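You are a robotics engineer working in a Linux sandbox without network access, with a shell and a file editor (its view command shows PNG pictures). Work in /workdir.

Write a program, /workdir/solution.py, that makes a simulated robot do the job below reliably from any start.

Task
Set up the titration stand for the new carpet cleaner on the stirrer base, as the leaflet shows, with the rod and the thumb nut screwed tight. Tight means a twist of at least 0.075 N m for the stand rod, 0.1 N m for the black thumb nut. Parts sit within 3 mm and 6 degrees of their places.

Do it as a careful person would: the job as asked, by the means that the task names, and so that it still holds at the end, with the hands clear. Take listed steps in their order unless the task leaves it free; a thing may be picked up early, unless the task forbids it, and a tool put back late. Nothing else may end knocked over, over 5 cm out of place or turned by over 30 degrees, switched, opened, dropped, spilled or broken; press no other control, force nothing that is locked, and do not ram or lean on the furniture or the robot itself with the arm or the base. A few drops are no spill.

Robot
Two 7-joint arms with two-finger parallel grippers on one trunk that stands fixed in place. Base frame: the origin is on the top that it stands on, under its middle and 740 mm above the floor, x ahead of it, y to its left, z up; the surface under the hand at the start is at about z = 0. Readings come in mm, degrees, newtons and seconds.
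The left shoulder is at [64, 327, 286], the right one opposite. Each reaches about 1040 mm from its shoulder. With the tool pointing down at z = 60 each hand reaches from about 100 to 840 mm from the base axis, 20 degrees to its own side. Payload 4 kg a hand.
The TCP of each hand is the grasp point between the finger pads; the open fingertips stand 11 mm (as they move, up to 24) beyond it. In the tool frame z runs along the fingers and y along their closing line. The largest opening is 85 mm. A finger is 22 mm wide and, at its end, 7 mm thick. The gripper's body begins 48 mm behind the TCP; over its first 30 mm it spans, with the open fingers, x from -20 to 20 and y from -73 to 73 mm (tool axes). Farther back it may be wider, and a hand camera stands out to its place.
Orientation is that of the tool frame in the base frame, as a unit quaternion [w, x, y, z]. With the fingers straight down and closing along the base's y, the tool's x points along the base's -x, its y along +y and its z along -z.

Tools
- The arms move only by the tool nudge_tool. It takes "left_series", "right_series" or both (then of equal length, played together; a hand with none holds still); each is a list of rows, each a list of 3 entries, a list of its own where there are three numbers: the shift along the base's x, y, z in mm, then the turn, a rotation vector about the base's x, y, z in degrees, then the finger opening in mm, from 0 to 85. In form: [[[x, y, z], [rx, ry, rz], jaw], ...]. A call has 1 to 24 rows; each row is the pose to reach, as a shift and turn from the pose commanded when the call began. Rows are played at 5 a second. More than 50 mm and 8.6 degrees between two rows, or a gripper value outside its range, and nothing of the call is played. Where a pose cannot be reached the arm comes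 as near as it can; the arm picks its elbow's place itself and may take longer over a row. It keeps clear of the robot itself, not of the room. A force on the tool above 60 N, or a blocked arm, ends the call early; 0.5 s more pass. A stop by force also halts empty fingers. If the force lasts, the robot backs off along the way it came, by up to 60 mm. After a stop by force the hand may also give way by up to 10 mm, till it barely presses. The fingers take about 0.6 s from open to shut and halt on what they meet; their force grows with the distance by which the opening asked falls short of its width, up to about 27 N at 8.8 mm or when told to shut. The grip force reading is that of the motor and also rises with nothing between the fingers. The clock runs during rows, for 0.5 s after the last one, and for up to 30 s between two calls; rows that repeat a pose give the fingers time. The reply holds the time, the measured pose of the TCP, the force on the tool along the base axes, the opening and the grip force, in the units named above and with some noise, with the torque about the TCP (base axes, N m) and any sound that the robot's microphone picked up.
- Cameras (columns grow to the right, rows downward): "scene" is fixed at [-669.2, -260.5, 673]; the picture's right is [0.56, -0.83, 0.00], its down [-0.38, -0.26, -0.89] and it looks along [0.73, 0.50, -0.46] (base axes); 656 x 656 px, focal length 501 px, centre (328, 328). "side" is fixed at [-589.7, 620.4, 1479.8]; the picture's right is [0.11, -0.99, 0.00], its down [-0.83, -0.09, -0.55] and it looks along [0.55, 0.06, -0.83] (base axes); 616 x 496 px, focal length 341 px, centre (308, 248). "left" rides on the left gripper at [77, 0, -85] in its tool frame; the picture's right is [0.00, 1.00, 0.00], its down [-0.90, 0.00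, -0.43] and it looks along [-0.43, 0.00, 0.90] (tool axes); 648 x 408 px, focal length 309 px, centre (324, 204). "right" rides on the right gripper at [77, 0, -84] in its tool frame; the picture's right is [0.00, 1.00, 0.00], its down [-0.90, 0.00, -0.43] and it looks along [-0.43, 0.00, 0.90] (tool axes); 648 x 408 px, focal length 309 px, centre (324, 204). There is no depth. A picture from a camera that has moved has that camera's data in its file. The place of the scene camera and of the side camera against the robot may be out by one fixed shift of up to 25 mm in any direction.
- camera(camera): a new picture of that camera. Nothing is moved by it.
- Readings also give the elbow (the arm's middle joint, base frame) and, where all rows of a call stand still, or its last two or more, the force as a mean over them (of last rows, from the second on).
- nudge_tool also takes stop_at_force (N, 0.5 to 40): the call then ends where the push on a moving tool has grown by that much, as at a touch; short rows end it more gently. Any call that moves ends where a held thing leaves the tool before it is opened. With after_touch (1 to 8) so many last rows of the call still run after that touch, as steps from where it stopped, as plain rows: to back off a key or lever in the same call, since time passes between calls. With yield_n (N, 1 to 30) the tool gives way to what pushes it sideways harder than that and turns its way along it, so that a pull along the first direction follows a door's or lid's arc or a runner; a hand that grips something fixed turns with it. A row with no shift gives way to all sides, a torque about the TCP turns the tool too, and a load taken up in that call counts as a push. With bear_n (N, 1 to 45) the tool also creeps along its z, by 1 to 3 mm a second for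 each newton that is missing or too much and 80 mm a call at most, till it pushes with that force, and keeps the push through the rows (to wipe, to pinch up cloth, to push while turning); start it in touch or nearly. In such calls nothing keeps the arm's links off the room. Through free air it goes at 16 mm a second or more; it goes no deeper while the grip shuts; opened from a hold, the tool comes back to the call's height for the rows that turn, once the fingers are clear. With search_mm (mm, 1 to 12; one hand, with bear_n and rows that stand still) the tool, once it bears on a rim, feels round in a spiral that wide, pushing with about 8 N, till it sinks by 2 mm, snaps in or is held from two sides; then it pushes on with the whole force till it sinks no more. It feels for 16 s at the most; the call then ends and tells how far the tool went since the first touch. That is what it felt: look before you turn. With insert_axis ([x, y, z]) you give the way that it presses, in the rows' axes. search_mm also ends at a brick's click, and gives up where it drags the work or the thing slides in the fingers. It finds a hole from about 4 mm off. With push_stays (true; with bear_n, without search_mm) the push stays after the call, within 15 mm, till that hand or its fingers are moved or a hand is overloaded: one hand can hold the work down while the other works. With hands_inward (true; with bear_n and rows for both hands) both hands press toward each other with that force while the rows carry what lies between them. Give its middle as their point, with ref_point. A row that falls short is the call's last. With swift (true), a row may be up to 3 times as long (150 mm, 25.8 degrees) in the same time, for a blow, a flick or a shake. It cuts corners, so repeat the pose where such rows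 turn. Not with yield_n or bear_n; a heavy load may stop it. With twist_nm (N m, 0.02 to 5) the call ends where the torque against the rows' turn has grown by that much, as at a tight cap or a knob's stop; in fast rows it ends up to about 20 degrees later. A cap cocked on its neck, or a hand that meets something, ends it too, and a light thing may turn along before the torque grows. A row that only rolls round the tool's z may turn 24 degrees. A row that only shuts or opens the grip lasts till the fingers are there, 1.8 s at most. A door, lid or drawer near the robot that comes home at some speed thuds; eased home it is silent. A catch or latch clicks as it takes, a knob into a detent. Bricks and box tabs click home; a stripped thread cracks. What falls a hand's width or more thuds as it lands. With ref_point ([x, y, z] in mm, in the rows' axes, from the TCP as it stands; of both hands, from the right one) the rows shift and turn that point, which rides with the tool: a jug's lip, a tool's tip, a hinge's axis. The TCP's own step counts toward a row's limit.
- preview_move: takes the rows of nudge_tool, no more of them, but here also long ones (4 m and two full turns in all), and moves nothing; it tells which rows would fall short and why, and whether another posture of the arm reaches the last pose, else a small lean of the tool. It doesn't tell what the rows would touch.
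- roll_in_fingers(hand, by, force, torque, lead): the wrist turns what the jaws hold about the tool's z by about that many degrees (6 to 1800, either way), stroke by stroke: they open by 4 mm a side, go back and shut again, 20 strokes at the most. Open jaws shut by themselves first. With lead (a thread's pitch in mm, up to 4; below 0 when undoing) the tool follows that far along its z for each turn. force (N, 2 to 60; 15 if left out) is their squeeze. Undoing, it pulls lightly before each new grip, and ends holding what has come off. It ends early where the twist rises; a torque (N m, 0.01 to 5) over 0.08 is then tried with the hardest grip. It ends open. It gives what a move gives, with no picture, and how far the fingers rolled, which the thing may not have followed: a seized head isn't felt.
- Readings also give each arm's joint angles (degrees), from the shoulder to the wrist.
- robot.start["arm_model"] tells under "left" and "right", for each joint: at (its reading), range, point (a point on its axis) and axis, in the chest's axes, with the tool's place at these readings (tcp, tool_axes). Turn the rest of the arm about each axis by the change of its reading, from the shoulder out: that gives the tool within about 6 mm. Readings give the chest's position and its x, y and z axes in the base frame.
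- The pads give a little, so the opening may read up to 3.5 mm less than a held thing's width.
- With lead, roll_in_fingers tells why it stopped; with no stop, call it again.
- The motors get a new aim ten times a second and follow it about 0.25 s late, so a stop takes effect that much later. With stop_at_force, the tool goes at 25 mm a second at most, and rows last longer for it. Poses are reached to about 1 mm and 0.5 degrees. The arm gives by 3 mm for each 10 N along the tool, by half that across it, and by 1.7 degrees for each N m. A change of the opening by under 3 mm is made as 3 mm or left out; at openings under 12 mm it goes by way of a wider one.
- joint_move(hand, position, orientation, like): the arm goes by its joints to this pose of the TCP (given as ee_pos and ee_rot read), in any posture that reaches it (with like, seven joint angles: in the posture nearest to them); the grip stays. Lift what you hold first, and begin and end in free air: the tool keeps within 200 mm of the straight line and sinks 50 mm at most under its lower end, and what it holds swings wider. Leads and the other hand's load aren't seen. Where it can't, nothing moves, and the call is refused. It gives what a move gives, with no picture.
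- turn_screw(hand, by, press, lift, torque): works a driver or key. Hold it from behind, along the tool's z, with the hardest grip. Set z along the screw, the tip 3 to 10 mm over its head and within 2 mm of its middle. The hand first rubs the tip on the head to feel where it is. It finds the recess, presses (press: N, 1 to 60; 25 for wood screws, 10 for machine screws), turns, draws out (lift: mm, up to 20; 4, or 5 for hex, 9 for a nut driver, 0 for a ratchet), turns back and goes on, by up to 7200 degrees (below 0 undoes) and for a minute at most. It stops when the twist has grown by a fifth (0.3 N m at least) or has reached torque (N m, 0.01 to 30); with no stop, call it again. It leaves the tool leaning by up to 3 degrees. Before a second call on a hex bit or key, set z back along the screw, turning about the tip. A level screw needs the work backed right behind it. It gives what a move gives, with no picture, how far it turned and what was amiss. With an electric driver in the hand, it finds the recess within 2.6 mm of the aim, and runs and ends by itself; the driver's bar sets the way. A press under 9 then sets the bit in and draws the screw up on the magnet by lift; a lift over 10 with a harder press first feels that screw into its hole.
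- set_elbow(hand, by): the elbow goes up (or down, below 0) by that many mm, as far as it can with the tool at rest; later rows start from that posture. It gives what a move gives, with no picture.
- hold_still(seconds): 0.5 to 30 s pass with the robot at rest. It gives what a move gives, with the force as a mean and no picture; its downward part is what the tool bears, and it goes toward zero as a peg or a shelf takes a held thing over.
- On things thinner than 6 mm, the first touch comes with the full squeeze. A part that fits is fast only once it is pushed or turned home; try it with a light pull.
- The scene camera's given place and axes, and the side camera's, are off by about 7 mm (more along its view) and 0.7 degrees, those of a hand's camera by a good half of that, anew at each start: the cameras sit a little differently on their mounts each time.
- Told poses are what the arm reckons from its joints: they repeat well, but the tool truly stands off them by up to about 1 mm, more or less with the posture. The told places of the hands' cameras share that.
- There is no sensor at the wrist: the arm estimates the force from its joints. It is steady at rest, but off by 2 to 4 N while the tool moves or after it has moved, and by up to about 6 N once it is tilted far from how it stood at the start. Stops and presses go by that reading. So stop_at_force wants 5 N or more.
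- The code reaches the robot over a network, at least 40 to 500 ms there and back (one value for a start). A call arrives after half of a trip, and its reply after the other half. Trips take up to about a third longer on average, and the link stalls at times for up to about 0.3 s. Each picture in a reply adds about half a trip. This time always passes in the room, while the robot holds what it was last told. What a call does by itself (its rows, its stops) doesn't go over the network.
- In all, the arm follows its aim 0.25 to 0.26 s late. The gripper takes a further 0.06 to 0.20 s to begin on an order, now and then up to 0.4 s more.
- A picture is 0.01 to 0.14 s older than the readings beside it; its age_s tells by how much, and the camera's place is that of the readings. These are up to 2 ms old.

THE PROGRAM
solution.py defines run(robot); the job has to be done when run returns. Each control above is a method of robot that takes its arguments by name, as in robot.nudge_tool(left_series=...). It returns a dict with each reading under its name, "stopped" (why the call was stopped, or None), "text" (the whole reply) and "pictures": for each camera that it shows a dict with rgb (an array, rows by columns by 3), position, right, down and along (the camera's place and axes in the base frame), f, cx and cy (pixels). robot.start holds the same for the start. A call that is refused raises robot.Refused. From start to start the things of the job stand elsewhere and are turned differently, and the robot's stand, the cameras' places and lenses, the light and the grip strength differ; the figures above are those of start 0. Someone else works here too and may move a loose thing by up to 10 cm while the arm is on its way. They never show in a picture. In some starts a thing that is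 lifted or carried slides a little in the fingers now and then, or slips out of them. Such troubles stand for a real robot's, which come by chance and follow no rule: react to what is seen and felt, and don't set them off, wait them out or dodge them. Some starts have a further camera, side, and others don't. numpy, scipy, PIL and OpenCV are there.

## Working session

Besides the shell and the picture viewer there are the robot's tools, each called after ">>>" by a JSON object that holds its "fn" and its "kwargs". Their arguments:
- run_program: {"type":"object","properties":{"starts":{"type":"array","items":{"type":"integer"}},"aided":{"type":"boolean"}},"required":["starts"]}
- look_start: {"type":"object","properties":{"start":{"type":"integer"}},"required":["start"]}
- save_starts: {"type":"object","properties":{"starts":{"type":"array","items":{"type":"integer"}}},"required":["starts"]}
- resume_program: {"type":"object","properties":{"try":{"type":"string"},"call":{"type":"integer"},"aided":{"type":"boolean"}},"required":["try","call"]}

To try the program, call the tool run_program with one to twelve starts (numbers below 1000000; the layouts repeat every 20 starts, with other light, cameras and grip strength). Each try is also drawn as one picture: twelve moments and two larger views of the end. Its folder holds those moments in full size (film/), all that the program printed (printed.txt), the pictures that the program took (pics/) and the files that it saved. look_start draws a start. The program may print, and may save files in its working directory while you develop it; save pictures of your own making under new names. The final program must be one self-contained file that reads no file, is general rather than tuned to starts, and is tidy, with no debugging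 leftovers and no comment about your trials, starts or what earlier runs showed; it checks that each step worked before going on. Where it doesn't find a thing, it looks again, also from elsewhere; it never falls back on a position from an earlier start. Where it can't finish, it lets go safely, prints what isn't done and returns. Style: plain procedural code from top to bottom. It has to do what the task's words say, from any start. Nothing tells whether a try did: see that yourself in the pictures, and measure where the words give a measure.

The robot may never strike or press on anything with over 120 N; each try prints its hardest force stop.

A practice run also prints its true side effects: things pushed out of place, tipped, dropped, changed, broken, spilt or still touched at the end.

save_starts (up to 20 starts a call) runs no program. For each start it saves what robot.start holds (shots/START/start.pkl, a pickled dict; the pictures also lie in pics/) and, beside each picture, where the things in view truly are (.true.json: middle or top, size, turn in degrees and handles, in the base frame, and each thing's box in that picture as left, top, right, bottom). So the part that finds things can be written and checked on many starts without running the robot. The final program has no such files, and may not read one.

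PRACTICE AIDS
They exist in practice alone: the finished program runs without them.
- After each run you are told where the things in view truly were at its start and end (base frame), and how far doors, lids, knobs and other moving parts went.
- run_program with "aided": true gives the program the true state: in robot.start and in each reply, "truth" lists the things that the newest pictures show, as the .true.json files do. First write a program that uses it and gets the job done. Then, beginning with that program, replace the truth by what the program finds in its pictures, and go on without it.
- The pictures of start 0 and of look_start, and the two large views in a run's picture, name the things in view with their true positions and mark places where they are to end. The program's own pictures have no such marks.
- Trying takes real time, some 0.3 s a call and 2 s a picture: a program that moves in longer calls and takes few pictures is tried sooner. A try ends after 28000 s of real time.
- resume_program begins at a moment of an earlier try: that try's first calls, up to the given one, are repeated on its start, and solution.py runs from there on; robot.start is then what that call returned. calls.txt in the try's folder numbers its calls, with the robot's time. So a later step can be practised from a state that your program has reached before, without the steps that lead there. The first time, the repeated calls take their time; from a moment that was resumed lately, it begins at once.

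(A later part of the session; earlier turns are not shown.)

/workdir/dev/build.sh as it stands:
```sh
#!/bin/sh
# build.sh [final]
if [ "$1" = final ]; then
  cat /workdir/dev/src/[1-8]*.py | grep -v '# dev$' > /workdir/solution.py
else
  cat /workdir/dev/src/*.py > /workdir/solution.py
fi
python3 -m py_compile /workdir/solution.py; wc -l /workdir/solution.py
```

>>> {"fn": "run_program", "kwargs": {"starts": [72,73,74,75,76,77,78,79,80,86,88,90], "aided": true}}

```text
start 72: the program ran to its end; ended at 1480 s after 667 calls; force stops 0; side effects: none; picture: runs/041_start72/film.png
truly, at the start (base frame, mm): titration beaker middle [583.0, 451.0, 41.0], turned 88.0 degrees; long red spacer middle [535.0, 260.0, 41.0], turned 88.0 degrees; short black spacer middle [503.0, 522.0, 25.0], turned -96.0 degrees; electrode head middle [443.0, 394.0, 10.0], turned 144.0 degrees; plug-head pH electrode middle [184.0, -35.0, 77.0], turned -135.0 degrees; temperature probe middle [149.0, -71.0, 78.0], turned -135.0 degrees; short burette middle [258.0, 32.0, 140.0], turned -135.0 degrees; burette arm middle [385.0, -12.0, 6.0], turned 64.0 degrees; burette funnel middle [219.0, 0.0, 98.0], turned -135.0 degrees; green cleaner vial middle [750.0, 396.0, 33.0], turned -120.0 degrees; yellow cleaner vial middle [772.0, 545.0, 33.0], turned -153.0 degrees; stand rod middle [290.0, 71.0, 98.0], turned -135.0 degrees; black thumb nut middle [187.0, 120.0, 10.0], turned 174.0 degrees; titration stirrer base middle [363.0, 210.0, 75.0], turned -135.0 degrees; leaflet middle [656.0, 114.0, 133.0], turned -139.0 degrees
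truly, at the end (base frame, mm): titration beaker middle [354.0, 220.0, 86.0], turned -135.0 degrees; large stir bar middle [353.0, 219.0, 53.0], turned 44.0 degrees; long red spacer middle [418.0, 156.0, 86.0], turned 87.0 degrees; short black spacer middle [417.0, 156.0, 171.0], turned -156.0 degrees; electrode head middle [380.0, 192.0, 136.0], turned -135.0 degrees; plug-head pH electrode middle [358.0, 236.0, 129.0], turned 31.0 degrees; temperature probe middle [336.0, 216.0, 130.0], turned -75.0 degrees; short burette middle [370.0, 204.0, 192.0], turned -135.0 degrees; burette arm middle [391.0, 181.0, 201.0], turned 45.0 degrees; burette funnel middle [367.0, 207.0, 278.0], turned -90.0 degrees; green cleaner vial middle [364.0, 291.0, 78.0], turned -135.0 degrees; yellow cleaner vial middle [283.0, 209.0, 78.0], turned -139.0 degrees; stand rod middle [417.0, 156.0, 137.0], turned -49.0 degrees; black thumb nut middle [417.0, 156.0, 217.0], turned 150.0 degrees; tissue box middle [198.0, -389.0, 85.0], turned -123.0 degrees
truly, parts that move: light switch rocker turns from -7 (shut) to 7 (open) degrees: 7 at the start, 7 to 7 on the way, 7 at the end
The titration stand is set up.

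start 73: the program ran to its end; ended at 1902 s after 807 calls; force stops 0; side effects: none; picture: runs/041_start73/film.png
truly, at the start (base frame, mm): titration beaker middle [114.0, 9.0, 41.0], turned -58.0 degrees; large stir bar middle [445.0, 242.0, 4.0], turned -62.0 degrees; long red spacer middle [512.0, 300.0, 41.0], turned 144.0 degrees; short black spacer middle [232.0, 56.0, 25.0], turned 62.0 degrees; electrode head middle [286.0, 376.0, 10.0], turned 118.0 degrees; plug-head pH electrode middle [355.0, -395.0, 77.0], turned -90.0 degrees; temperature probe middle [355.0, -445.0, 78.0], turned -90.0 degrees; short burette middle [359.0, -295.0, 140.0], turned -90.0 degrees; burette arm middle [374.0, 96.0, 6.0], turned -91.0 degrees; burette funnel middle [355.0, -345.0, 98.0], turned -90.0 degrees; green cleaner vial middle [367.0, 154.0, 33.0], turned -74.0 degrees; yellow cleaner vial middle [260.0, 154.0, 33.0], turned -83.0 degrees; stand rod middle [355.0, -245.0, 98.0], turned -90.0 degrees; tissue box middle [615.0, -635.0, 85.0], turned -78.0 degrees; leaflet middle [572.0, 18.0, 133.0], turned -89.0 degrees; titration stirrer base middle [308.0, -95.0, 75.0], turned -90.0 degrees
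truly, at the end (base frame, mm): titration beaker middle [296.0, -96.0, 86.0], turned -91.0 degrees; large stir bar middle [296.0, -95.0, 53.0], turned -89.0 degrees; long red spacer middle [386.0, -95.0, 86.0], turned 158.0 degrees; short black spacer middle [385.0, -95.0, 171.0], turned 16.0 degrees; electrode head middle [334.0, -95.0, 136.0], turned -90.0 degrees; plug-head pH electrode middle [287.0, -80.0, 129.0], turned 75.0 degrees; temperature probe middle [286.0, -111.0, 130.0], turned 1.0 degrees; short burette middle [318.0, -94.0, 192.0], turned -89.0 degrees; burette arm middle [350.0, -94.0, 201.0], turned -90.0 degrees; burette funnel middle [314.0, -94.0, 278.0], turned -45.0 degrees; green cleaner vial middle [252.0, -38.0, 78.0], turned -89.0 degrees; yellow cleaner vial middle [253.0, -153.0, 78.0], turned -86.0 degrees; stand rod middle [385.0, -95.0, 137.0], turned -115.0 degrees; black thumb nut middle [385.0, -95.0, 217.0], turned 37.0 degrees
truly, parts that move: light switch rocker turns from -7 (shut) to 7 (open) degrees: 7 at the start, 7 to 7 on the way, 7 at the end
The titration stand is set up.

start 74: the program ran to its end; ended at 1662 s after 681 calls; force stops 0; side effects: none; picture: runs/041_start74/film.png
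truly, at the start (base frame, mm): titration beaker middle [705.0, 655.0, 41.0], turned -16.0 degrees; large stir bar middle [570.0, 455.0, 4.0], turned 162.0 degrees; long red spacer middle [252.0, 412.0, 41.0], turned 177.0 degrees; short black spacer middle [425.0, 317.0, 25.0], turned -84.0 degrees; electrode head middle [580.0, 347.0, 10.0], turned -123.0 degrees; plug-head pH electrode middle [184.0, -35.0, 77.0], turned -135.0 degrees; temperature probe middle [149.0, -71.0, 78.0], turned -135.0 degrees; short burette middle [258.0, 32.0, 140.0], turned -135.0 degrees; burette arm middle [743.0, 393.0, 6.0], turned 159.0 degrees; burette funnel middle [219.0, 0.0, 98.0], turned -135.0 degrees; green cleaner vial middle [449.0, 479.0, 33.0], turned 25.0 degrees; yellow cleaner vial middle [548.0, 635.0, 33.0], turned -25.0 degrees; stand rod middle [290.0, 71.0, 98.0], turned -135.0 degrees; black thumb nut middle [153.0, 324.0, 10.0], turned 73.0 degrees; leaflet middle [616.0, 108.0, 133.0], turned -137.0 degrees; titration stirrer base middle [363.0, 210.0, 75.0], turned -135.0 degrees
truly, at the end (base frame, mm): titration beaker middle [354.0, 219.0, 86.0], turned -134.0 degrees; large stir bar middle [355.0, 220.0, 53.0], turned -135.0 degrees; long red spacer middle [418.0, 155.0, 86.0], turned 147.0 degrees; short black spacer middle [417.0, 155.0, 171.0], turned -159.0 degrees; electrode head middle [381.0, 192.0, 136.0], turned -135.0 degrees; plug-head pH electrode middle [359.0, 235.0, 129.0], turned 30.0 degrees; temperature probe middle [337.0, 215.0, 130.0], turned -61.0 degrees; short burette middle [370.0, 203.0, 192.0], turned -135.0 degrees; burette arm middle [393.0, 180.0, 201.0], turned 45.0 degrees; green cleaner vial middle [364.0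, 292.0, 78.0], turned -135.0 degrees; yellow cleaner vial middle [282.0, 209.0, 78.0], turned -136.0 degrees; black thumb nut middle [417.0, 156.0, 217.0], turned -24.0 degrees; tissue box middle [198.0, -389.0, 85.0], turned -123.0 degrees
truly, parts that move: light switch rocker turns from -7 (shut) to 7 (open) degrees: 7 at the start, 7 to 7 on the way, 7 at the end
beaker: the beaker is not where it was
The titration stand is set up.

start 75: the program ran to its end; ended at 1414 s after 671 calls; force stops 0; side effects: none; picture: runs/041_start75/film.png
truly, at the start (base frame, mm): titration beaker middle [387.0, 145.0, 41.0], turned -57.0 degrees; long red spacer middle [514.0, 316.0, 41.0], turned 73.0 degrees; short black spacer middle [653.0, 326.0, 25.0], turned 143.0 degrees; electrode head middle [393.0, 429.0, 10.0], turned -145.0 degrees; plug-head pH electrode middle [42.0, -177.0, 77.0], turned -135.0 degrees; temperature probe middle [7.0, -212.0, 78.0], turned -135.0 degrees; short burette middle [116.0, -109.0, 140.0], turned -135.0 degrees; burette arm middle [304.0, 258.0, 6.0], turned 139.0 degrees; burette funnel middle [78.0, -141.0, 98.0], turned -135.0 degrees; green cleaner vial middle [626.0, 421.0, 33.0], turned -123.0 degrees; yellow cleaner vial middle [476.0, 100.0, 33.0], turned 19.0 degrees; stand rod middle [149.0, -71.0, 98.0], turned -135.0 degrees; black thumb nut middle [368.0, 6.0, 10.0], turned 125.0 degrees; leaflet middle [548.0, -30.0, 133.0], turned -137.0 degrees; titration stirrer base middle [222.0, 68.0, 75.0], turned -135.0 degrees; light switch rocker middle [838.0, 82.0, 453.0], turned to 7.0 degrees (shut -7.0, open 7.0)
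truly, at the end (base frame, mm): titration beaker middle [213.0, 78.0, 86.0], turned -137.0 degrees; large stir bar middle [214.0, 78.0, 53.0], turned 44.0 degrees; long red spacer middle [276.0, 14.0, 86.0], turned 119.0 degrees; short black spacer middle [276.0, 15.0, 171.0], turned 112.0 degrees; electrode head middle [240.0, 50.0, 136.0], turned -135.0 degrees; plug-head pH electrode middle [216.0, 94.0, 129.0], turned -135.0 degrees; temperature probe middle [196.0, 72.0, 130.0], turned -135.0 degrees; short burette middle [228.0, 61.0, 192.0], turned -134.0 degrees; burette arm middle [250.0, 39.0, 201.0], turned -136.0 degrees; burette funnel middle [225.0, 63.0, 278.0], turned -120.0 degrees; green cleaner vial middle [224.0, 150.0, 78.0], turned -133.0 degrees; yellow cleaner vial middle [142.0, 68.0, 78.0], turned -136.0 degrees; stand rod middle [276.0, 14.0, 137.0], turned -82.0 degrees; black thumb nut middle [276.0, 14.0, 217.0], turned 88.0 degrees; leaflet middle [548.0, -30.0, 133.0], turned -137.0 degrees
truly, parts that move: light switch rocker turns from -7 (shut) to 7 (open) degrees: 7 at the start, 7 to 7 on the way, 7 at the end
The titration stand is set up.

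start 76: the program ran to its end; ended at 1514 s after 654 calls; force stops 0; side effects: none; picture: runs/041_start76/film.png
truly, at the start (base frame, mm): titration beaker middle [500.0, 365.0, 41.0], turned -85.0 degrees; large stir bar middle [362.0, 323.0, 4.0], turned -166.0 degrees; long red spacer middle [137.0, 224.0, 41.0], turned 55.0 degrees; short black spacer middle [402.0, 105.0, 25.0], turned -146.0 degrees; electrode head middle [426.0, 212.0, 10.0], turned -171.0 degrees; plug-head pH electrode middle [42.0, -177.0, 77.0], turned -135.0 degrees; temperature probe middle [7.0, -212.0, 78.0], turned -135.0 degrees; short burette middle [116.0, -109.0, 140.0], turned -135.0 degrees; burette arm middle [599.0, 277.0, 6.0], turned -110.0 degrees; burette funnel middle [78.0, -141.0, 98.0], turned -135.0 degrees; green cleaner vial middle [164.0, 280.0, 33.0], turned 177.0 degrees; yellow cleaner vial middle [676.0, 308.0, 33.0], turned 161.0 degrees; stand rod middle [149.0, -71.0, 98.0], turned -135.0 degrees; black thumb nut middle [322.0, 148.0, 10.0], turned -153.0 degrees; leaflet middle [559.0, -29.0, 133.0], turned -135.0 degrees; titration stirrer base middle [222.0, 68.0, 75.0], turned -135.0 degrees
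truly, at the end (base frame, mm): titration beaker middle [213.0, 78.0, 86.0], turned -136.0 degrees; large stir bar middle [212.0, 77.0, 53.0], turned 45.0 degrees; long red spacer middle [276.0, 15.0, 86.0], turned 83.0 degrees; short black spacer middle [276.0, 14.0, 171.0], turned 153.0 degrees; electrode head middle [240.0, 51.0, 136.0], turned -135.0 degrees; plug-head pH electrode middle [217.0, 95.0, 129.0], turned -150.0 degrees; temperature probe middle [195.0, 73.0, 130.0], turned -135.0 degrees; short burette middle [229.0, 62.0, 192.0], turned -136.0 degrees; burette arm middle [251.0, 39.0, 201.0], turned -135.0 degrees; burette funnel middle [226.0, 65.0, 278.0], turned -105.0 degrees; green cleaner vial middle [223.0, 150.0, 78.0], turned -136.0 degrees; yellow cleaner vial middle [140.0, 67.0, 78.0], turned -133.0 degrees; stand rod middle [276.0, 14.0, 137.0], turned -83.0 degrees; black thumb nut middle [276.0, 14.0, 217.0], turned -116.0 degrees
truly, parts that move: light switch rocker turns from -7 (shut) to 7 (open) degrees: 7 at the start, 7 to 7 on the way, 7 at the end
The titration stand is set up.

start 77: the program ran to its end; ended at 1703 s after 694 calls; force stops 0; side effects: none; picture: runs/041_start77/film.png
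truly, at the start (base frame, mm): titration beaker middle [332.0, 308.0, 41.0], turned -119.0 degrees; large stir bar middle [226.0, -119.0, 4.0], turned 27.0 degrees; long red spacer middle [407.0, 99.0, 41.0], turned -98.0 degrees; short black spacer middle [422.0, 374.0, 25.0], turned 125.0 degrees; electrode head middle [401.0, 221.0, 10.0], turned 118.0 degrees; plug-head pH electrode middle [42.0, -177.0, 77.0], turned -135.0 degrees; temperature probe middle [7.0, -212.0, 78.0], turned -135.0 degrees; short burette middle [116.0, -109.0, 140.0], turned -135.0 degrees; burette arm middle [514.0, 184.0, 6.0], turned -29.0 degrees; burette funnel middle [78.0, -141.0, 98.0], turned -135.0 degrees; green cleaner vial middle [486.0, 321.0, 33.0], turned -91.0 degrees; yellow cleaner vial middle [403.0, 5.0, 33.0], turned 116.0 degrees; stand rod middle [148.0, -71.0, 98.0], turned -135.0 degrees; black thumb nut middle [325.0, -121.0, 10.0], turned -143.0 degrees; leaflet middle [597.0, 3.0, 133.0], turned -135.0 degrees; titration stirrer base middle [222.0, 68.0, 75.0], turned -135.0 degrees
truly, at the end (base frame, mm): titration beaker middle [212.0, 77.0, 86.0], turned -136.0 degrees; large stir bar middle [212.0, 77.0, 53.0], turned -135.0 degrees; long red spacer middle [277.0, 14.0, 86.0], turned -53.0 degrees; short black spacer middle [276.0, 13.0, 171.0], turned 81.0 degrees; electrode head middle [240.0, 51.0, 136.0], turned -136.0 degrees; plug-head pH electrode middle [218.0, 94.0, 129.0], turned -136.0 degrees; temperature probe middle [196.0, 74.0, 130.0], turned -136.0 degrees; short burette middle [228.0, 61.0, 192.0], turned -136.0 degrees; burette arm middle [251.0, 39.0, 201.0], turned -136.0 degrees; burette funnel middle [226.0, 65.0, 278.0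], turned -106.0 degrees; green cleaner vial middle [223.0, 150.0, 78.0], turned -135.0 degrees; yellow cleaner vial middle [142.0, 67.0, 78.0], turned -134.0 degrees; stand rod middle [276.0, 14.0, 137.0], turned -90.0 degrees; black thumb nut middle [276.0, 14.0, 217.0], turned -93.0 degrees
truly, parts that move: light switch rocker turns from -7 (shut) to 7 (open) degrees: 7 at the start, 7 to 7 on the way, 7 at the end
The titration stand is set up.

start 78: the program ran to its end; ended at 1494 s after 656 calls; force stops 0; side effects: none; picture: runs/041_start78/film.png
truly, at the start (base frame, mm): titration beaker middle [320.0, 408.0, 41.0], turned 37.0 degrees; large stir bar middle [28.0, 124.0, 4.0], turned 146.0 degrees; long red spacer middle [528.0, 210.0, 41.0], turned 87.0 degrees; short black spacer middle [275.0, 228.0, 25.0], turned -103.0 degrees; electrode head middle [439.0, 178.0, 10.0], turned 45.0 degrees; plug-head pH electrode middle [42.0, -177.0, 77.0], turned -135.0 degrees; temperature probe middle [7.0, -212.0, 78.0], turned -135.0 degrees; short burette middle [116.0, -109.0, 140.0], turned -135.0 degrees; burette arm middle [227.0, 326.0, 6.0], turned 149.0 degrees; burette funnel middle [78.0, -141.0, 98.0], turned -135.0 degrees; green cleaner vial middle [357.0, 304.0, 33.0], turned -146.0 degrees; yellow cleaner vial middle [457.0, 384.0, 33.0], turned 88.0 degrees; stand rod middle [149.0, -71.0, 98.0], turned -135.0 degrees; black thumb nut middle [84.0, -43.0, 10.0], turned -46.0 degrees; leaflet middle [534.0, -50.0, 133.0], turned -134.0 degrees; titration stirrer base middle [222.0, 68.0, 75.0], turned -135.0 degrees
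truly, at the end (base frame, mm): titration beaker middle [212.0, 78.0, 86.0], turned -135.0 degrees; large stir bar middle [214.0, 77.0, 53.0], turned 45.0 degrees; long red spacer middle [276.0, 13.0, 86.0], turned 147.0 degrees; short black spacer middle [276.0, 13.0, 171.0], turned -101.0 degrees; electrode head middle [240.0, 51.0, 136.0], turned -135.0 degrees; plug-head pH electrode middle [217.0, 95.0, 129.0], turned -150.0 degrees; temperature probe middle [196.0, 74.0, 130.0], turned -135.0 degrees; short burette middle [229.0, 62.0, 192.0], turned -137.0 degrees; burette arm middle [251.0, 40.0, 201.0], turned -135.0 degrees; burette funnel middle [226.0, 65.0, 278.0], turned -90.0 degrees; green cleaner vial middle [223.0, 149.0, 78.0], turned -135.0 degrees; yellow cleaner vial middle [141.0, 68.0, 78.0], turned -134.0 degrees; stand rod middle [276.0, 14.0, 137.0], turned -83.0 degrees; black thumb nut middle [276.0, 14.0, 217.0], turned -108.0 degrees; leaflet middle [534.0, -50.0, 133.0], turned -134.0 degrees
truly, parts that move: light switch rocker turns from -7 (shut) to 7 (open) degrees: 7 at the start, 7 to 7 on the way, 7 at the end
The titration stand is set up.

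start 79: the program ran to its end; ended at 1547 s after 714 calls; force stops 0; side effects: none; picture: runs/041_start79/film.png
truly, at the start (base frame, mm): titration beaker middle [542.0, 649.0, 41.0], turned 154.0 degrees; large stir bar middle [318.0, 415.0, 4.0], turned -179.0 degrees; long red spacer middle [798.0, 292.0, 41.0], turned -1.0 degrees; short black spacer middle [631.0, 518.0, 25.0], turned 140.0 degrees; electrode head middle [646.0, 338.0, 10.0], turned 3.0 degrees; plug-head pH electrode middle [184.0, -35.0, 77.0], turned -135.0 degrees; temperature probe middle [149.0, -71.0, 78.0], turned -135.0 degrees; short burette middle [258.0, 32.0, 140.0], turned -135.0 degrees; burette arm middle [425.0, 382.0, 6.0], turned -55.0 degrees; burette funnel middle [219.0, 0.0, 98.0], turned -135.0 degrees; green cleaner vial middle [836.0, 355.0, 33.0], turned 110.0 degrees; yellow cleaner vial middle [467.0, 469.0, 33.0], turned -120.0 degrees; stand rod middle [290.0, 71.0, 98.0], turned -135.0 degrees; black thumb nut middle [447.0, 74.0, 10.0], turned 132.0 degrees; titration stirrer base middle [363.0, 210.0, 75.0], turned -135.0 degrees; leaflet middle [649.0, 64.0, 133.0], turned -134.0 degrees
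truly, at the end (base frame, mm): titration beaker middle [355.0, 219.0, 86.0], turned -135.0 degrees; large stir bar middle [355.0, 219.0, 53.0], turned -136.0 degrees; long red spacer middle [418.0, 156.0, 86.0], turned 0.0 degrees; short black spacer middle [418.0, 155.0, 171.0], turned 95.0 degrees; electrode head middle [381.0, 193.0, 136.0], turned -135.0 degrees; plug-head pH electrode middle [359.0, 236.0, 129.0], turned 30.0 degrees; temperature probe middle [336.0, 215.0, 130.0], turned -75.0 degrees; short burette middle [370.0, 204.0, 192.0], turned -136.0 degrees; burette arm middle [393.0, 181.0, 201.0], turned -135.0 degrees; burette funnel middle [367.0, 207.0, 278.0], turned -90.0 degrees; green cleaner vial middle [363.0, 290.0, 78.0], turned -136.0 degrees; yellow cleaner vial middle [283.0, 209.0, 78.0], turned -137.0 degrees; black thumb nut middle [417.0, 156.0, 217.0], turned 58.0 degrees; tissue box middle [198.0, -389.0, 85.0], turned -123.0 degrees
truly, parts that move: light switch rocker turns from -7 (shut) to 7 (open) degrees: 7 at the start, 7 to 7 on the way, 7 at the end
The titration stand is set up.

start 80: the program ran to its end; ended at 1864 s after 860 calls; force stops 0; side effects: none; picture: runs/041_start80/film.png
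truly, at the start (base frame, mm): titration beaker middle [290.0, 344.0, 41.0], turned 122.0 degrees; large stir bar middle [371.0, 148.0, 4.0], turned 110.0 degrees; long red spacer middle [371.0, 445.0, 41.0], turned 64.0 degrees; short black spacer middle [314.0, 195.0, 25.0], turned 165.0 degrees; electrode head middle [516.0, 259.0, 10.0], turned -11.0 degrees; plug-head pH electrode middle [42.0, -177.0, 77.0], turned -135.0 degrees; temperature probe middle [7.0, -212.0, 78.0], turned -135.0 degrees; short burette middle [116.0, -109.0, 140.0], turned -135.0 degrees; burette arm middle [420.0, 77.0, 6.0], turned -88.0 degrees; burette funnel middle [78.0, -141.0, 98.0], turned -135.0 degrees; green cleaner vial middle [601.0, 325.0, 33.0], turned 134.0 degrees; yellow cleaner vial middle [572.0, 178.0, 33.0], turned -90.0 degrees; stand rod middle [149.0, -71.0, 98.0], turned -135.0 degrees; black thumb nut middle [44.0, -81.0, 10.0], turned 110.0 degrees; leaflet middle [576.0, -6.0, 133.0], turned -135.0 degrees; titration stirrer base middle [222.0, 68.0, 75.0], turned -135.0 degrees
truly, at the end (base frame, mm): titration beaker middle [212.0, 78.0, 86.0], turned -136.0 degrees; large stir bar middle [212.0, 79.0, 53.0], turned 45.0 degrees; long red spacer middle [276.0, 14.0, 86.0], turned 169.0 degrees; short black spacer middle [276.0, 14.0, 171.0], turned 166.0 degrees; electrode head middle [240.0, 51.0, 136.0], turned -135.0 degrees; plug-head pH electrode middle [217.0, 95.0, 129.0], turned -150.0 degrees; temperature probe middle [195.0, 75.0, 130.0], turned -134.0 degrees; short burette middle [229.0, 63.0, 192.0], turned -136.0 degrees; burette arm middle [251.0, 40.0, 201.0], turned -135.0 degrees; burette funnel middle [226.0, 66.0, 278.0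], turned -90.0 degrees; green cleaner vial middle [224.0, 149.0, 78.0], turned -134.0 degrees; yellow cleaner vial middle [141.0, 67.0, 78.0], turned -135.0 degrees; stand rod middle [276.0, 14.0, 137.0], turned -83.0 degrees; black thumb nut middle [276.0, 14.0, 217.0], turned 79.0 degrees
truly, parts that move: light switch rocker turns from -7 (shut) to 7 (open) degrees: 7 at the start, 7 to 7 on the way, 7 at the end
The titration stand is set up.

start 86: the program ran to its end; ended at 1498 s after 683 calls; force stops 0; side effects: none; picture: runs/041_start86/film.png
truly, at the start (base frame, mm): titration beaker middle [348.0, 436.0, 41.0], turned 48.0 degrees; large stir bar middle [582.0, 454.0, 4.0], turned -69.0 degrees; long red spacer middle [484.0, 510.0, 41.0], turned -90.0 degrees; short black spacer middle [668.0, 640.0, 25.0], turned 72.0 degrees; electrode head middle [580.0, 329.0, 10.0], turned 58.0 degrees; plug-head pH electrode middle [184.0, -35.0, 77.0], turned -135.0 degrees; temperature probe middle [149.0, -71.0, 78.0], turned -135.0 degrees; short burette middle [258.0, 32.0, 140.0], turned -135.0 degrees; burette arm middle [483.0, 279.0, 6.0], turned -116.0 degrees; burette funnel middle [219.0, 0.0, 98.0], turned -135.0 degrees; green cleaner vial middle [688.0, 347.0, 33.0], turned 78.0 degrees; yellow cleaner vial middle [710.0, 504.0, 33.0], turned -37.0 degrees; stand rod middle [290.0, 71.0, 98.0], turned -135.0 degrees; black thumb nut middle [493.0, 116.0, 10.0], turned 6.0 degrees; titration stirrer base middle [363.0, 210.0, 75.0], turned -135.0 degrees; leaflet middle [700.0, 113.0, 133.0], turned -135.0 degrees
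truly, at the end (base frame, mm): titration beaker middle [354.0, 220.0, 86.0], turned -136.0 degrees; large stir bar middle [354.0, 219.0, 53.0], turned 44.0 degrees; long red spacer middle [418.0, 155.0, 86.0], turned -150.0 degrees; short black spacer middle [418.0, 155.0, 171.0], turned 12.0 degrees; electrode head middle [381.0, 192.0, 136.0], turned -135.0 degrees; plug-head pH electrode middle [358.0, 235.0, 129.0], turned 30.0 degrees; temperature probe middle [337.0, 214.0, 130.0], turned -61.0 degrees; short burette middle [370.0, 203.0, 192.0], turned -135.0 degrees; burette arm middle [392.0, 180.0, 201.0], turned -135.0 degrees; burette funnel middle [367.0, 206.0, 278.0], turned -90.0 degrees; green cleaner vial middle [364.0, 290.0, 78.0], turned -135.0 degrees; yellow cleaner vial middle [283.0, 209.0, 78.0], turned -135.0 degrees; stand rod middle [417.0, 156.0, 137.0], turned -55.0 degrees; black thumb nut middle [417.0, 156.0, 217.0], turned -79.0 degrees; tissue box middle [198.0, -389.0, 85.0], turned -123.0 degrees
truly, parts that move: light switch rocker turns from -7 (shut) to 7 (open) degrees: 7 at the start, 7 to 7 on the way, 7 at the end
The titration stand is set up.

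start 88: the program ran to its end; ended at 1445 s after 691 calls; force stops 0; side effects: none; picture: runs/041_start88/film.png
truly, at the start (base frame, mm): titration beaker middle [343.0, 226.0, 41.0], turned -93.0 degrees; long red spacer middle [401.0, 353.0, 41.0], turned 13.0 degrees; short black spacer middle [195.0, 235.0, 25.0], turned -173.0 degrees; electrode head middle [494.0, 176.0, 10.0], turned -159.0 degrees; plug-head pH electrode middle [42.0, -177.0, 77.0], turned -135.0 degrees; temperature probe middle [7.0, -212.0, 78.0], turned -135.0 degrees; short burette middle [116.0, -109.0, 140.0], turned -135.0 degrees; burette arm middle [420.0, 472.0, 6.0], turned -111.0 degrees; burette funnel middle [78.0, -141.0, 98.0], turned -135.0 degrees; green cleaner vial middle [597.0, 200.0, 33.0], turned -1.0 degrees; yellow cleaner vial middle [673.0, 278.0, 33.0], turned 119.0 degrees; stand rod middle [149.0, -71.0, 98.0], turned -135.0 degrees; black thumb nut middle [374.0, 18.0, 10.0], turned 152.0 degrees; leaflet middle [545.0, -42.0, 133.0], turned -136.0 degrees; titration stirrer base middle [222.0, 68.0, 75.0], turned -135.0 degrees
truly, at the end (base frame, mm): titration beaker middle [212.0, 78.0, 86.0], turned -135.0 degrees; large stir bar middle [213.0, 78.0, 53.0], turned -135.0 degrees; long red spacer middle [276.0, 14.0, 86.0], turned 58.0 degrees; short black spacer middle [277.0, 14.0, 171.0], turned 158.0 degrees; electrode head middle [240.0, 50.0, 136.0], turned -135.0 degrees; plug-head pH electrode middle [218.0, 94.0, 129.0], turned -150.0 degrees; temperature probe middle [195.0, 72.0, 130.0], turned -134.0 degrees; short burette middle [228.0, 62.0, 192.0], turned -136.0 degrees; burette arm middle [251.0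, 39.0, 201.0], turned -135.0 degrees; burette funnel middle [226.0, 65.0, 278.0], turned -90.0 degrees; green cleaner vial middle [223.0, 149.0, 78.0], turned -137.0 degrees; yellow cleaner vial middle [142.0, 67.0, 78.0], turned -136.0 degrees; stand rod middle [276.0, 14.0, 137.0], turned -83.0 degrees; black thumb nut middle [276.0, 14.0, 217.0], turned 109.0 degrees; leaflet middle [545.0, -42.0, 133.0], turned -136.0 degrees
truly, parts that move: light switch rocker turns from -7 (shut) to 7 (open) degrees: 7 at the start, 7 to 7 on the way, 7 at the end
The titration stand is set up.

start 90: the program ran to its end; ended at 1777 s after 757 calls; force stops 0; side effects: none; picture: runs/041_start90/film.png
truly, at the start (base frame, mm): titration beaker middle [380.0, 256.0, 41.0], turned 88.0 degrees; long red spacer middle [346.0, 346.0, 41.0], turned 26.0 degrees; short black spacer middle [112.0, 228.0, 25.0], turned 175.0 degrees; electrode head middle [388.0, 81.0, 10.0], turned -113.0 degrees; plug-head pH electrode middle [355.0, -395.0, 77.0], turned -90.0 degrees; temperature probe middle [355.0, -445.0, 78.0], turned -90.0 degrees; short burette middle [359.0, -295.0, 140.0], turned -90.0 degrees; burette arm middle [138.0, 146.0, 6.0], turned 156.0 degrees; burette funnel middle [355.0, -345.0, 98.0], turned -90.0 degrees; green cleaner vial middle [311.0, 236.0, 33.0], turned -60.0 degrees; yellow cleaner vial middle [168.0, 415.0, 33.0], turned -21.0 degrees; stand rod middle [355.0, -245.0, 98.0], turned -90.0 degrees; black thumb nut middle [508.0, -201.0, 10.0], turned -145.0 degrees; leaflet middle [615.0, 78.0, 133.0], turned -89.0 degrees; titration stirrer base middle [308.0, -95.0, 75.0], turned -90.0 degrees; tissue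 box middle [615.0, -635.0, 85.0], turned -78.0 degrees
truly, at the end (base frame, mm): titration beaker middle [296.0, -96.0, 86.0], turned -88.0 degrees; large stir bar middle [297.0, -96.0, 53.0], turned -90.0 degrees; long red spacer middle [385.0, -95.0, 86.0], turned -94.0 degrees; short black spacer middle [386.0, -95.0, 171.0], turned -171.0 degrees; electrode head middle [334.0, -95.0, 136.0], turned -90.0 degrees; plug-head pH electrode middle [288.0, -82.0, 129.0], turned 75.0 degrees; temperature probe middle [287.0, -111.0, 130.0], turned 0.0 degrees; short burette middle [319.0, -96.0, 192.0], turned -89.0 degrees; burette arm middle [350.0, -95.0, 201.0], turned 90.0 degrees; burette funnel middle [314.0, -95.0, 278.0], turned -60.0 degrees; green cleaner vial middle [252.0, -37.0, 78.0], turned -89.0 degrees; yellow cleaner vial middle [252.0, -154.0, 78.0], turned -86.0 degrees; stand rod middle [385.0, -95.0, 137.0], turned -118.0 degrees; black thumb nut middle [385.0, -95.0, 217.0], turned 168.0 degrees
truly, parts that move: light switch rocker turns from -7 (shut) to 7 (open) degrees: 7 at the start, 7 to 7 on the way, 7 at the end
electrode head: the electrode head is not where it was
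The titration stand is set up.
```

```bash
cd /workdir; sh dev/build.sh final; wc -l solution.py; awk 'length>120' solution.py | head; python3 -m pyflakes solution.py 2>&1 | head; grep -n "dev\|log(" solution.py | head
```

```text
1844 /workdir/solution.py
1844 solution.py
python3.13: No module named pyflakes
889:    return np.log(view["image"].mean(-1) + 6)
1001:    logs = np.log(view["image"] + 6)
```

```bash
cd /workdir; ls runs | tail -15; for d in runs/041_start72 runs/041_start90; do echo $d; cat $d/printed.txt | tail -30; grep -n "vial\|twist\|in beaker" $d/log.txt | head -60; done
```

```text
038_start60
039_start60
040_start8
041_start72
041_start73
041_start74
041_start75
041_start76
041_start77
041_start78
041_start79
041_start80
041_start86
041_start88
041_start90
runs/041_start72
The titration stand is set up.
14: 154.1     find yellow vial  0.91 0.90 err [-0.6  0.2  0. ] yaw 9 tilt 0
15: 154.1     find green vial  0.90 0.91 err [-1.2  1.   0. ] yaw 1 tilt 0
34: 433.4   screwed stand rod -0.7 14 the twist at the wrist rose to the torque asked for 42.0 [0.08, 0.03, 0.17]
65: 593.6   in beaker 1 0.97 [ 1.2 -0.2] 0.0 err [-1.2 -0.   0. ] yaw -179 tilt 0
68: 596.1   in beaker 2 0.98 [ 1.2 -0.5] -0.0 err [-1.3  0.1  0. ] yaw -179 tilt 0
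71: 598.8   in beaker 3 0.97 [ 1.2 -0.5] -0.5 err [-1.3  0.1  0. ] yaw -180 tilt 0
74: 601.7   in beaker 4 0.87 [ 1.2 -0.5] 1.0 err [-1.4  0.   0. ] yaw -178 tilt 0
150: 880.0   twist burette 4 1.3 err [-0.8  0.2  0. ] yaw 1 tilt 0
175:1189.6   screwed thumb nut 0.9 14 the twist at the wrist rose to the torque asked for 101.0 [-0.01, -0.08, 0.17]
188:1258.8     find yellow vial  0.88 0.90 err [-0.5  0.1  0. ] yaw 3 tilt 0
189:1258.8 plan yellow vial left tilt -18.0 cost 3.9 (0, 48) 43 [0. 0.]
190:1267.3     recognise yellow vial 0.88 err [-1.  -0.2  0. ] yaw 3 tilt 0
191:1269.4     recognise yellow vial 0.78 err [-0.9 -0.1  0. ] yaw 3 tilt 0
192:1275.2     hold yellow vial 0.63 op 24.8 [ 0.  -1.6  0. ] err [-0.7  0.2 -0. ] yaw 4 tilt 0
193:1278.1     hold yellow vial 0.80 op 24.8 [-0.   0.3 -1.6] err [-1.3 -0.2 -1.8] yaw 4 tilt 0
194:1289.8     hold yellow vial 0.76 op 24.8 [ 0.  -0.1 -0.7] err [-1.4 -0.  -1.8] yaw 4 tilt 0
198:1302.9 SEAT yellow vial err [ -1.2   0.2 -64. ] yaw 4 tilt 0
199:1304.0     recognise yellow vial 0.71 err [-0.6  0.4  0. ] yaw 4 tilt 0
200:1345.9     recognise yellow vial 0.83 err [-0.5  0.4  0. ] yaw 4 tilt 0
201:1345.9     recognise yellow vial 0.84 err [-0.5  0.5  0. ] yaw 1 tilt 0
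202:1345.9   twist yellow vial 4 -2.5 err [-0.5  0.5  0. ] yaw 1 tilt 0
203:1392.4     find green vial  0.91 0.92 err [-0.9  0.7  0. ] yaw -0 tilt 0
204:1392.4 plan green vial left tilt 12.0 cost 2.9 (0, 48) 43 [0. 0.]
205:1405.3     recognise green vial 0.91 err [-0.5  0.6  0. ] yaw -0 tilt 0
206:1408.2     recognise green vial 0.88 err [-0.6 -0.   0. ] yaw -0 tilt 0
207:1414.0     hold green vial 0.82 op 24.8 [0. 0. 0.] err [-0.6 -0.   0. ] yaw -0 tilt 0
208:1416.9     hold green vial 0.84 op 24.8 [ 0.   0.  -0.1] err [-0.2 -0.5 -0.1] yaw -0 tilt 0
209:1423.2     hold green vial 0.81 op 24.8 [ 0.  -0.5 -0.1] err [-0.7 -0.5 -0.4] yaw -0 tilt 0
213:1437.0 SEAT green vial err [ -0.4  -0.  -64. ] yaw -0 tilt 0
214:1438.1     recognise green vial 0.80 err [-1.   0.4  0. ] yaw -0 tilt 0
215:1472.6     recognise green vial 0.87 err [-0.8  0.5  0. ] yaw -0 tilt 0
216:1472.6     recognise green vial 0.87 err [-0.8  0.5  0. ] yaw -1 tilt 0
217:1472.6   twist green vial 4 -1.2 err [-0.8  0.5  0. ] yaw -1 tilt 0
runs/041_start90
electrode head: the electrode head is not where it was
The titration stand is set up.
15: 187.3     find yellow vial  0.88 0.87 err [-0.8 -0.6  0. ] yaw 2 tilt 0
16: 187.3     find green vial  0.82 0.90 err [-0.5 -0.   0. ] yaw -1 tilt 0
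35: 487.1   screwed stand rod 0.0 14 the twist at the wrist rose to the torque asked for 42.0 [0.05, 0.07, -0.05]
66: 669.0   in beaker 1 0.99 [1. 1.] 0.5 err [ 0.4 -0.3  0. ] yaw 1 tilt 0
69: 672.1   in beaker 2 0.98 [1.2 1. ] 1.0 err [ 0.3 -0.5  0. ] yaw 1 tilt 0
72: 675.4   in beaker 3 0.97 [1. 1.] 0.5 err [ 0.3 -0.   0. ] yaw 1 tilt 0
75: 679.0   in beaker 4 0.98 [1. 1.] 0.5 err [ 0.2 -0.   0. ] yaw 1 tilt 0
153:1085.9   twist burette 4 -0.3 err [-0.1 -0.4  0. ] yaw -1 tilt 0
180:1409.2   screwed thumb nut 0.9 14 the twist at the wrist rose to the torque asked for 92.0 [0.2, 0.02, -0.04]
193:1477.6     find yellow vial  0.87 0.82 err [-0.4 -0.7  0. ] yaw -2 tilt 0
194:1477.6 plan yellow vial left tilt 24.0 cost 6.8 (0, 48) 43 [0. 0.]
195:1483.9     recognise yellow vial 0.78 err [-0.5 -0.7  0. ] yaw -2 tilt 0
196:1486.7     recognise yellow vial 0.73 err [-0.4 -0.7  0. ] yaw -2 tilt 0
197:1493.4     hold yellow vial 0.62 op 24.8 [ 0.   0.3 -0. ] err [-0.4 -0.   0. ] yaw -0 tilt 0
198:1496.8     hold yellow vial 0.73 op 24.8 [-0.  -0.1  0. ] err [-0.  -0.6  0.1] yaw -0 tilt 0
199:1509.3     hold yellow vial 0.69 op 24.8 [ 0.  -0.1 -0.7] err [-0.5  0.8 -0.7] yaw -1 tilt 0
203:1523.8 SEAT yellow vial err [ -0.9   0.5 -63. ] yaw -1 tilt 0
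204:1525.0     recognise yellow vial 0.81 err [-0.4 -0.3  0. ] yaw -1 tilt 0
205:1556.6     recognise yellow vial 0.86 err [-0.3 -0.2  0. ] yaw -1 tilt 0
206:1556.6     recognise yellow vial 0.85 err [-0.3 -0.2  0. ] yaw -5 tilt 0
207:1556.6   twist yellow vial 4 -3.7 err [-0.3 -0.2  0. ] yaw -5 tilt 0
208:1556.6 plan yellow vial left tilt 12.0 cost 2.9 (0, 48) 43 [0. 0.]
209:1574.1     recognise yellow vial 0.85 err [-0.2 -0.4  0. ] yaw -5 tilt 0
210:1576.7     recognise yellow vial 0.88 err [-0.2  0.   0. ] yaw -5 tilt 0
211:1583.5     hold yellow vial 0.79 op 24.8 [0.  0.6 0. ] err [0.2 0.2 0. ] yaw -5 tilt 0
212:1586.7     hold yellow vial 0.71 op 24.8 [ 0.  -0.3 -0.2] err [-0.1 -0.   0.2] yaw -5 tilt 0
213:1589.7     hold yellow vial 0.68 op 24.8 [ 0.  -0.1 -0.3] err [-0.1  0.2 -0.5] yaw -4 tilt 0
217:1604.2 SEAT yellow vial err [  0.1   0.3 -63. ] yaw -4 tilt 0
218:1605.4     recognise yellow vial 0.85 err [-0.2 -0.3  0. ] yaw -4 tilt 0
219:1634.5     recognise yellow vial 0.84 err [-0.2 -0.3  0. ] yaw -4 tilt 0
220:1634.5     recognise yellow vial 0.85 err [-0.2 -0.3  0. ] yaw -3 tilt 0
221:1634.5   twist yellow vial 4 1.3 err [-0.2 -0.3  0. ] yaw -3 tilt 0
222:1666.9     find green vial  0.93 0.96 err [-0.1  0.1  0. ] yaw -1 tilt 0
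223:1666.9 plan green vial right tilt 12.0 cost 2.5 (0, 48) 43 [0. 0.]
224:1687.5     recognise green vial 0.92 err [ 0.  -0.3  0. ] yaw -1 tilt 0
225:1690.3     recognise green vial 0.87 err [ 0.1 -0.3  0. ] yaw -1 tilt 0
226:1697.0     hold green vial 0.85 op 24.8 [0.  0.4 0. ] err [ 0.4 -1.  -0. ] yaw -1 tilt 0
227:1700.4     hold green vial 0.80 op 24.8 [ 0.   0.1 -0. ] err [ 0.3 -1.  -0.2] yaw -1 tilt 0
228:1705.7     hold green vial 0.68 op 24.8 [ 0.  -0.2 -0.4] err [ 0.6 -1.7 -0.7] yaw -1 tilt 0
232:1720.3 SEAT green vial err [  1.1  -1.3 -63. ] yaw -1 tilt 0
233:1721.6     recognise green vial 0.84 err [-0.5 -0.1  0. ] yaw -1 tilt 0
234:1768.6     recognise green vial 0.88 err [-0.5 -0.2  0. ] yaw -1 tilt 0
235:1768.6     recognise green vial 0.88 err [-0.5 -0.2  0. ] yaw -1 tilt 0
236:1768.6   twist green vial 4 -0.0 err [-0.5 -0.2  0. ] yaw -1 tilt 0
```

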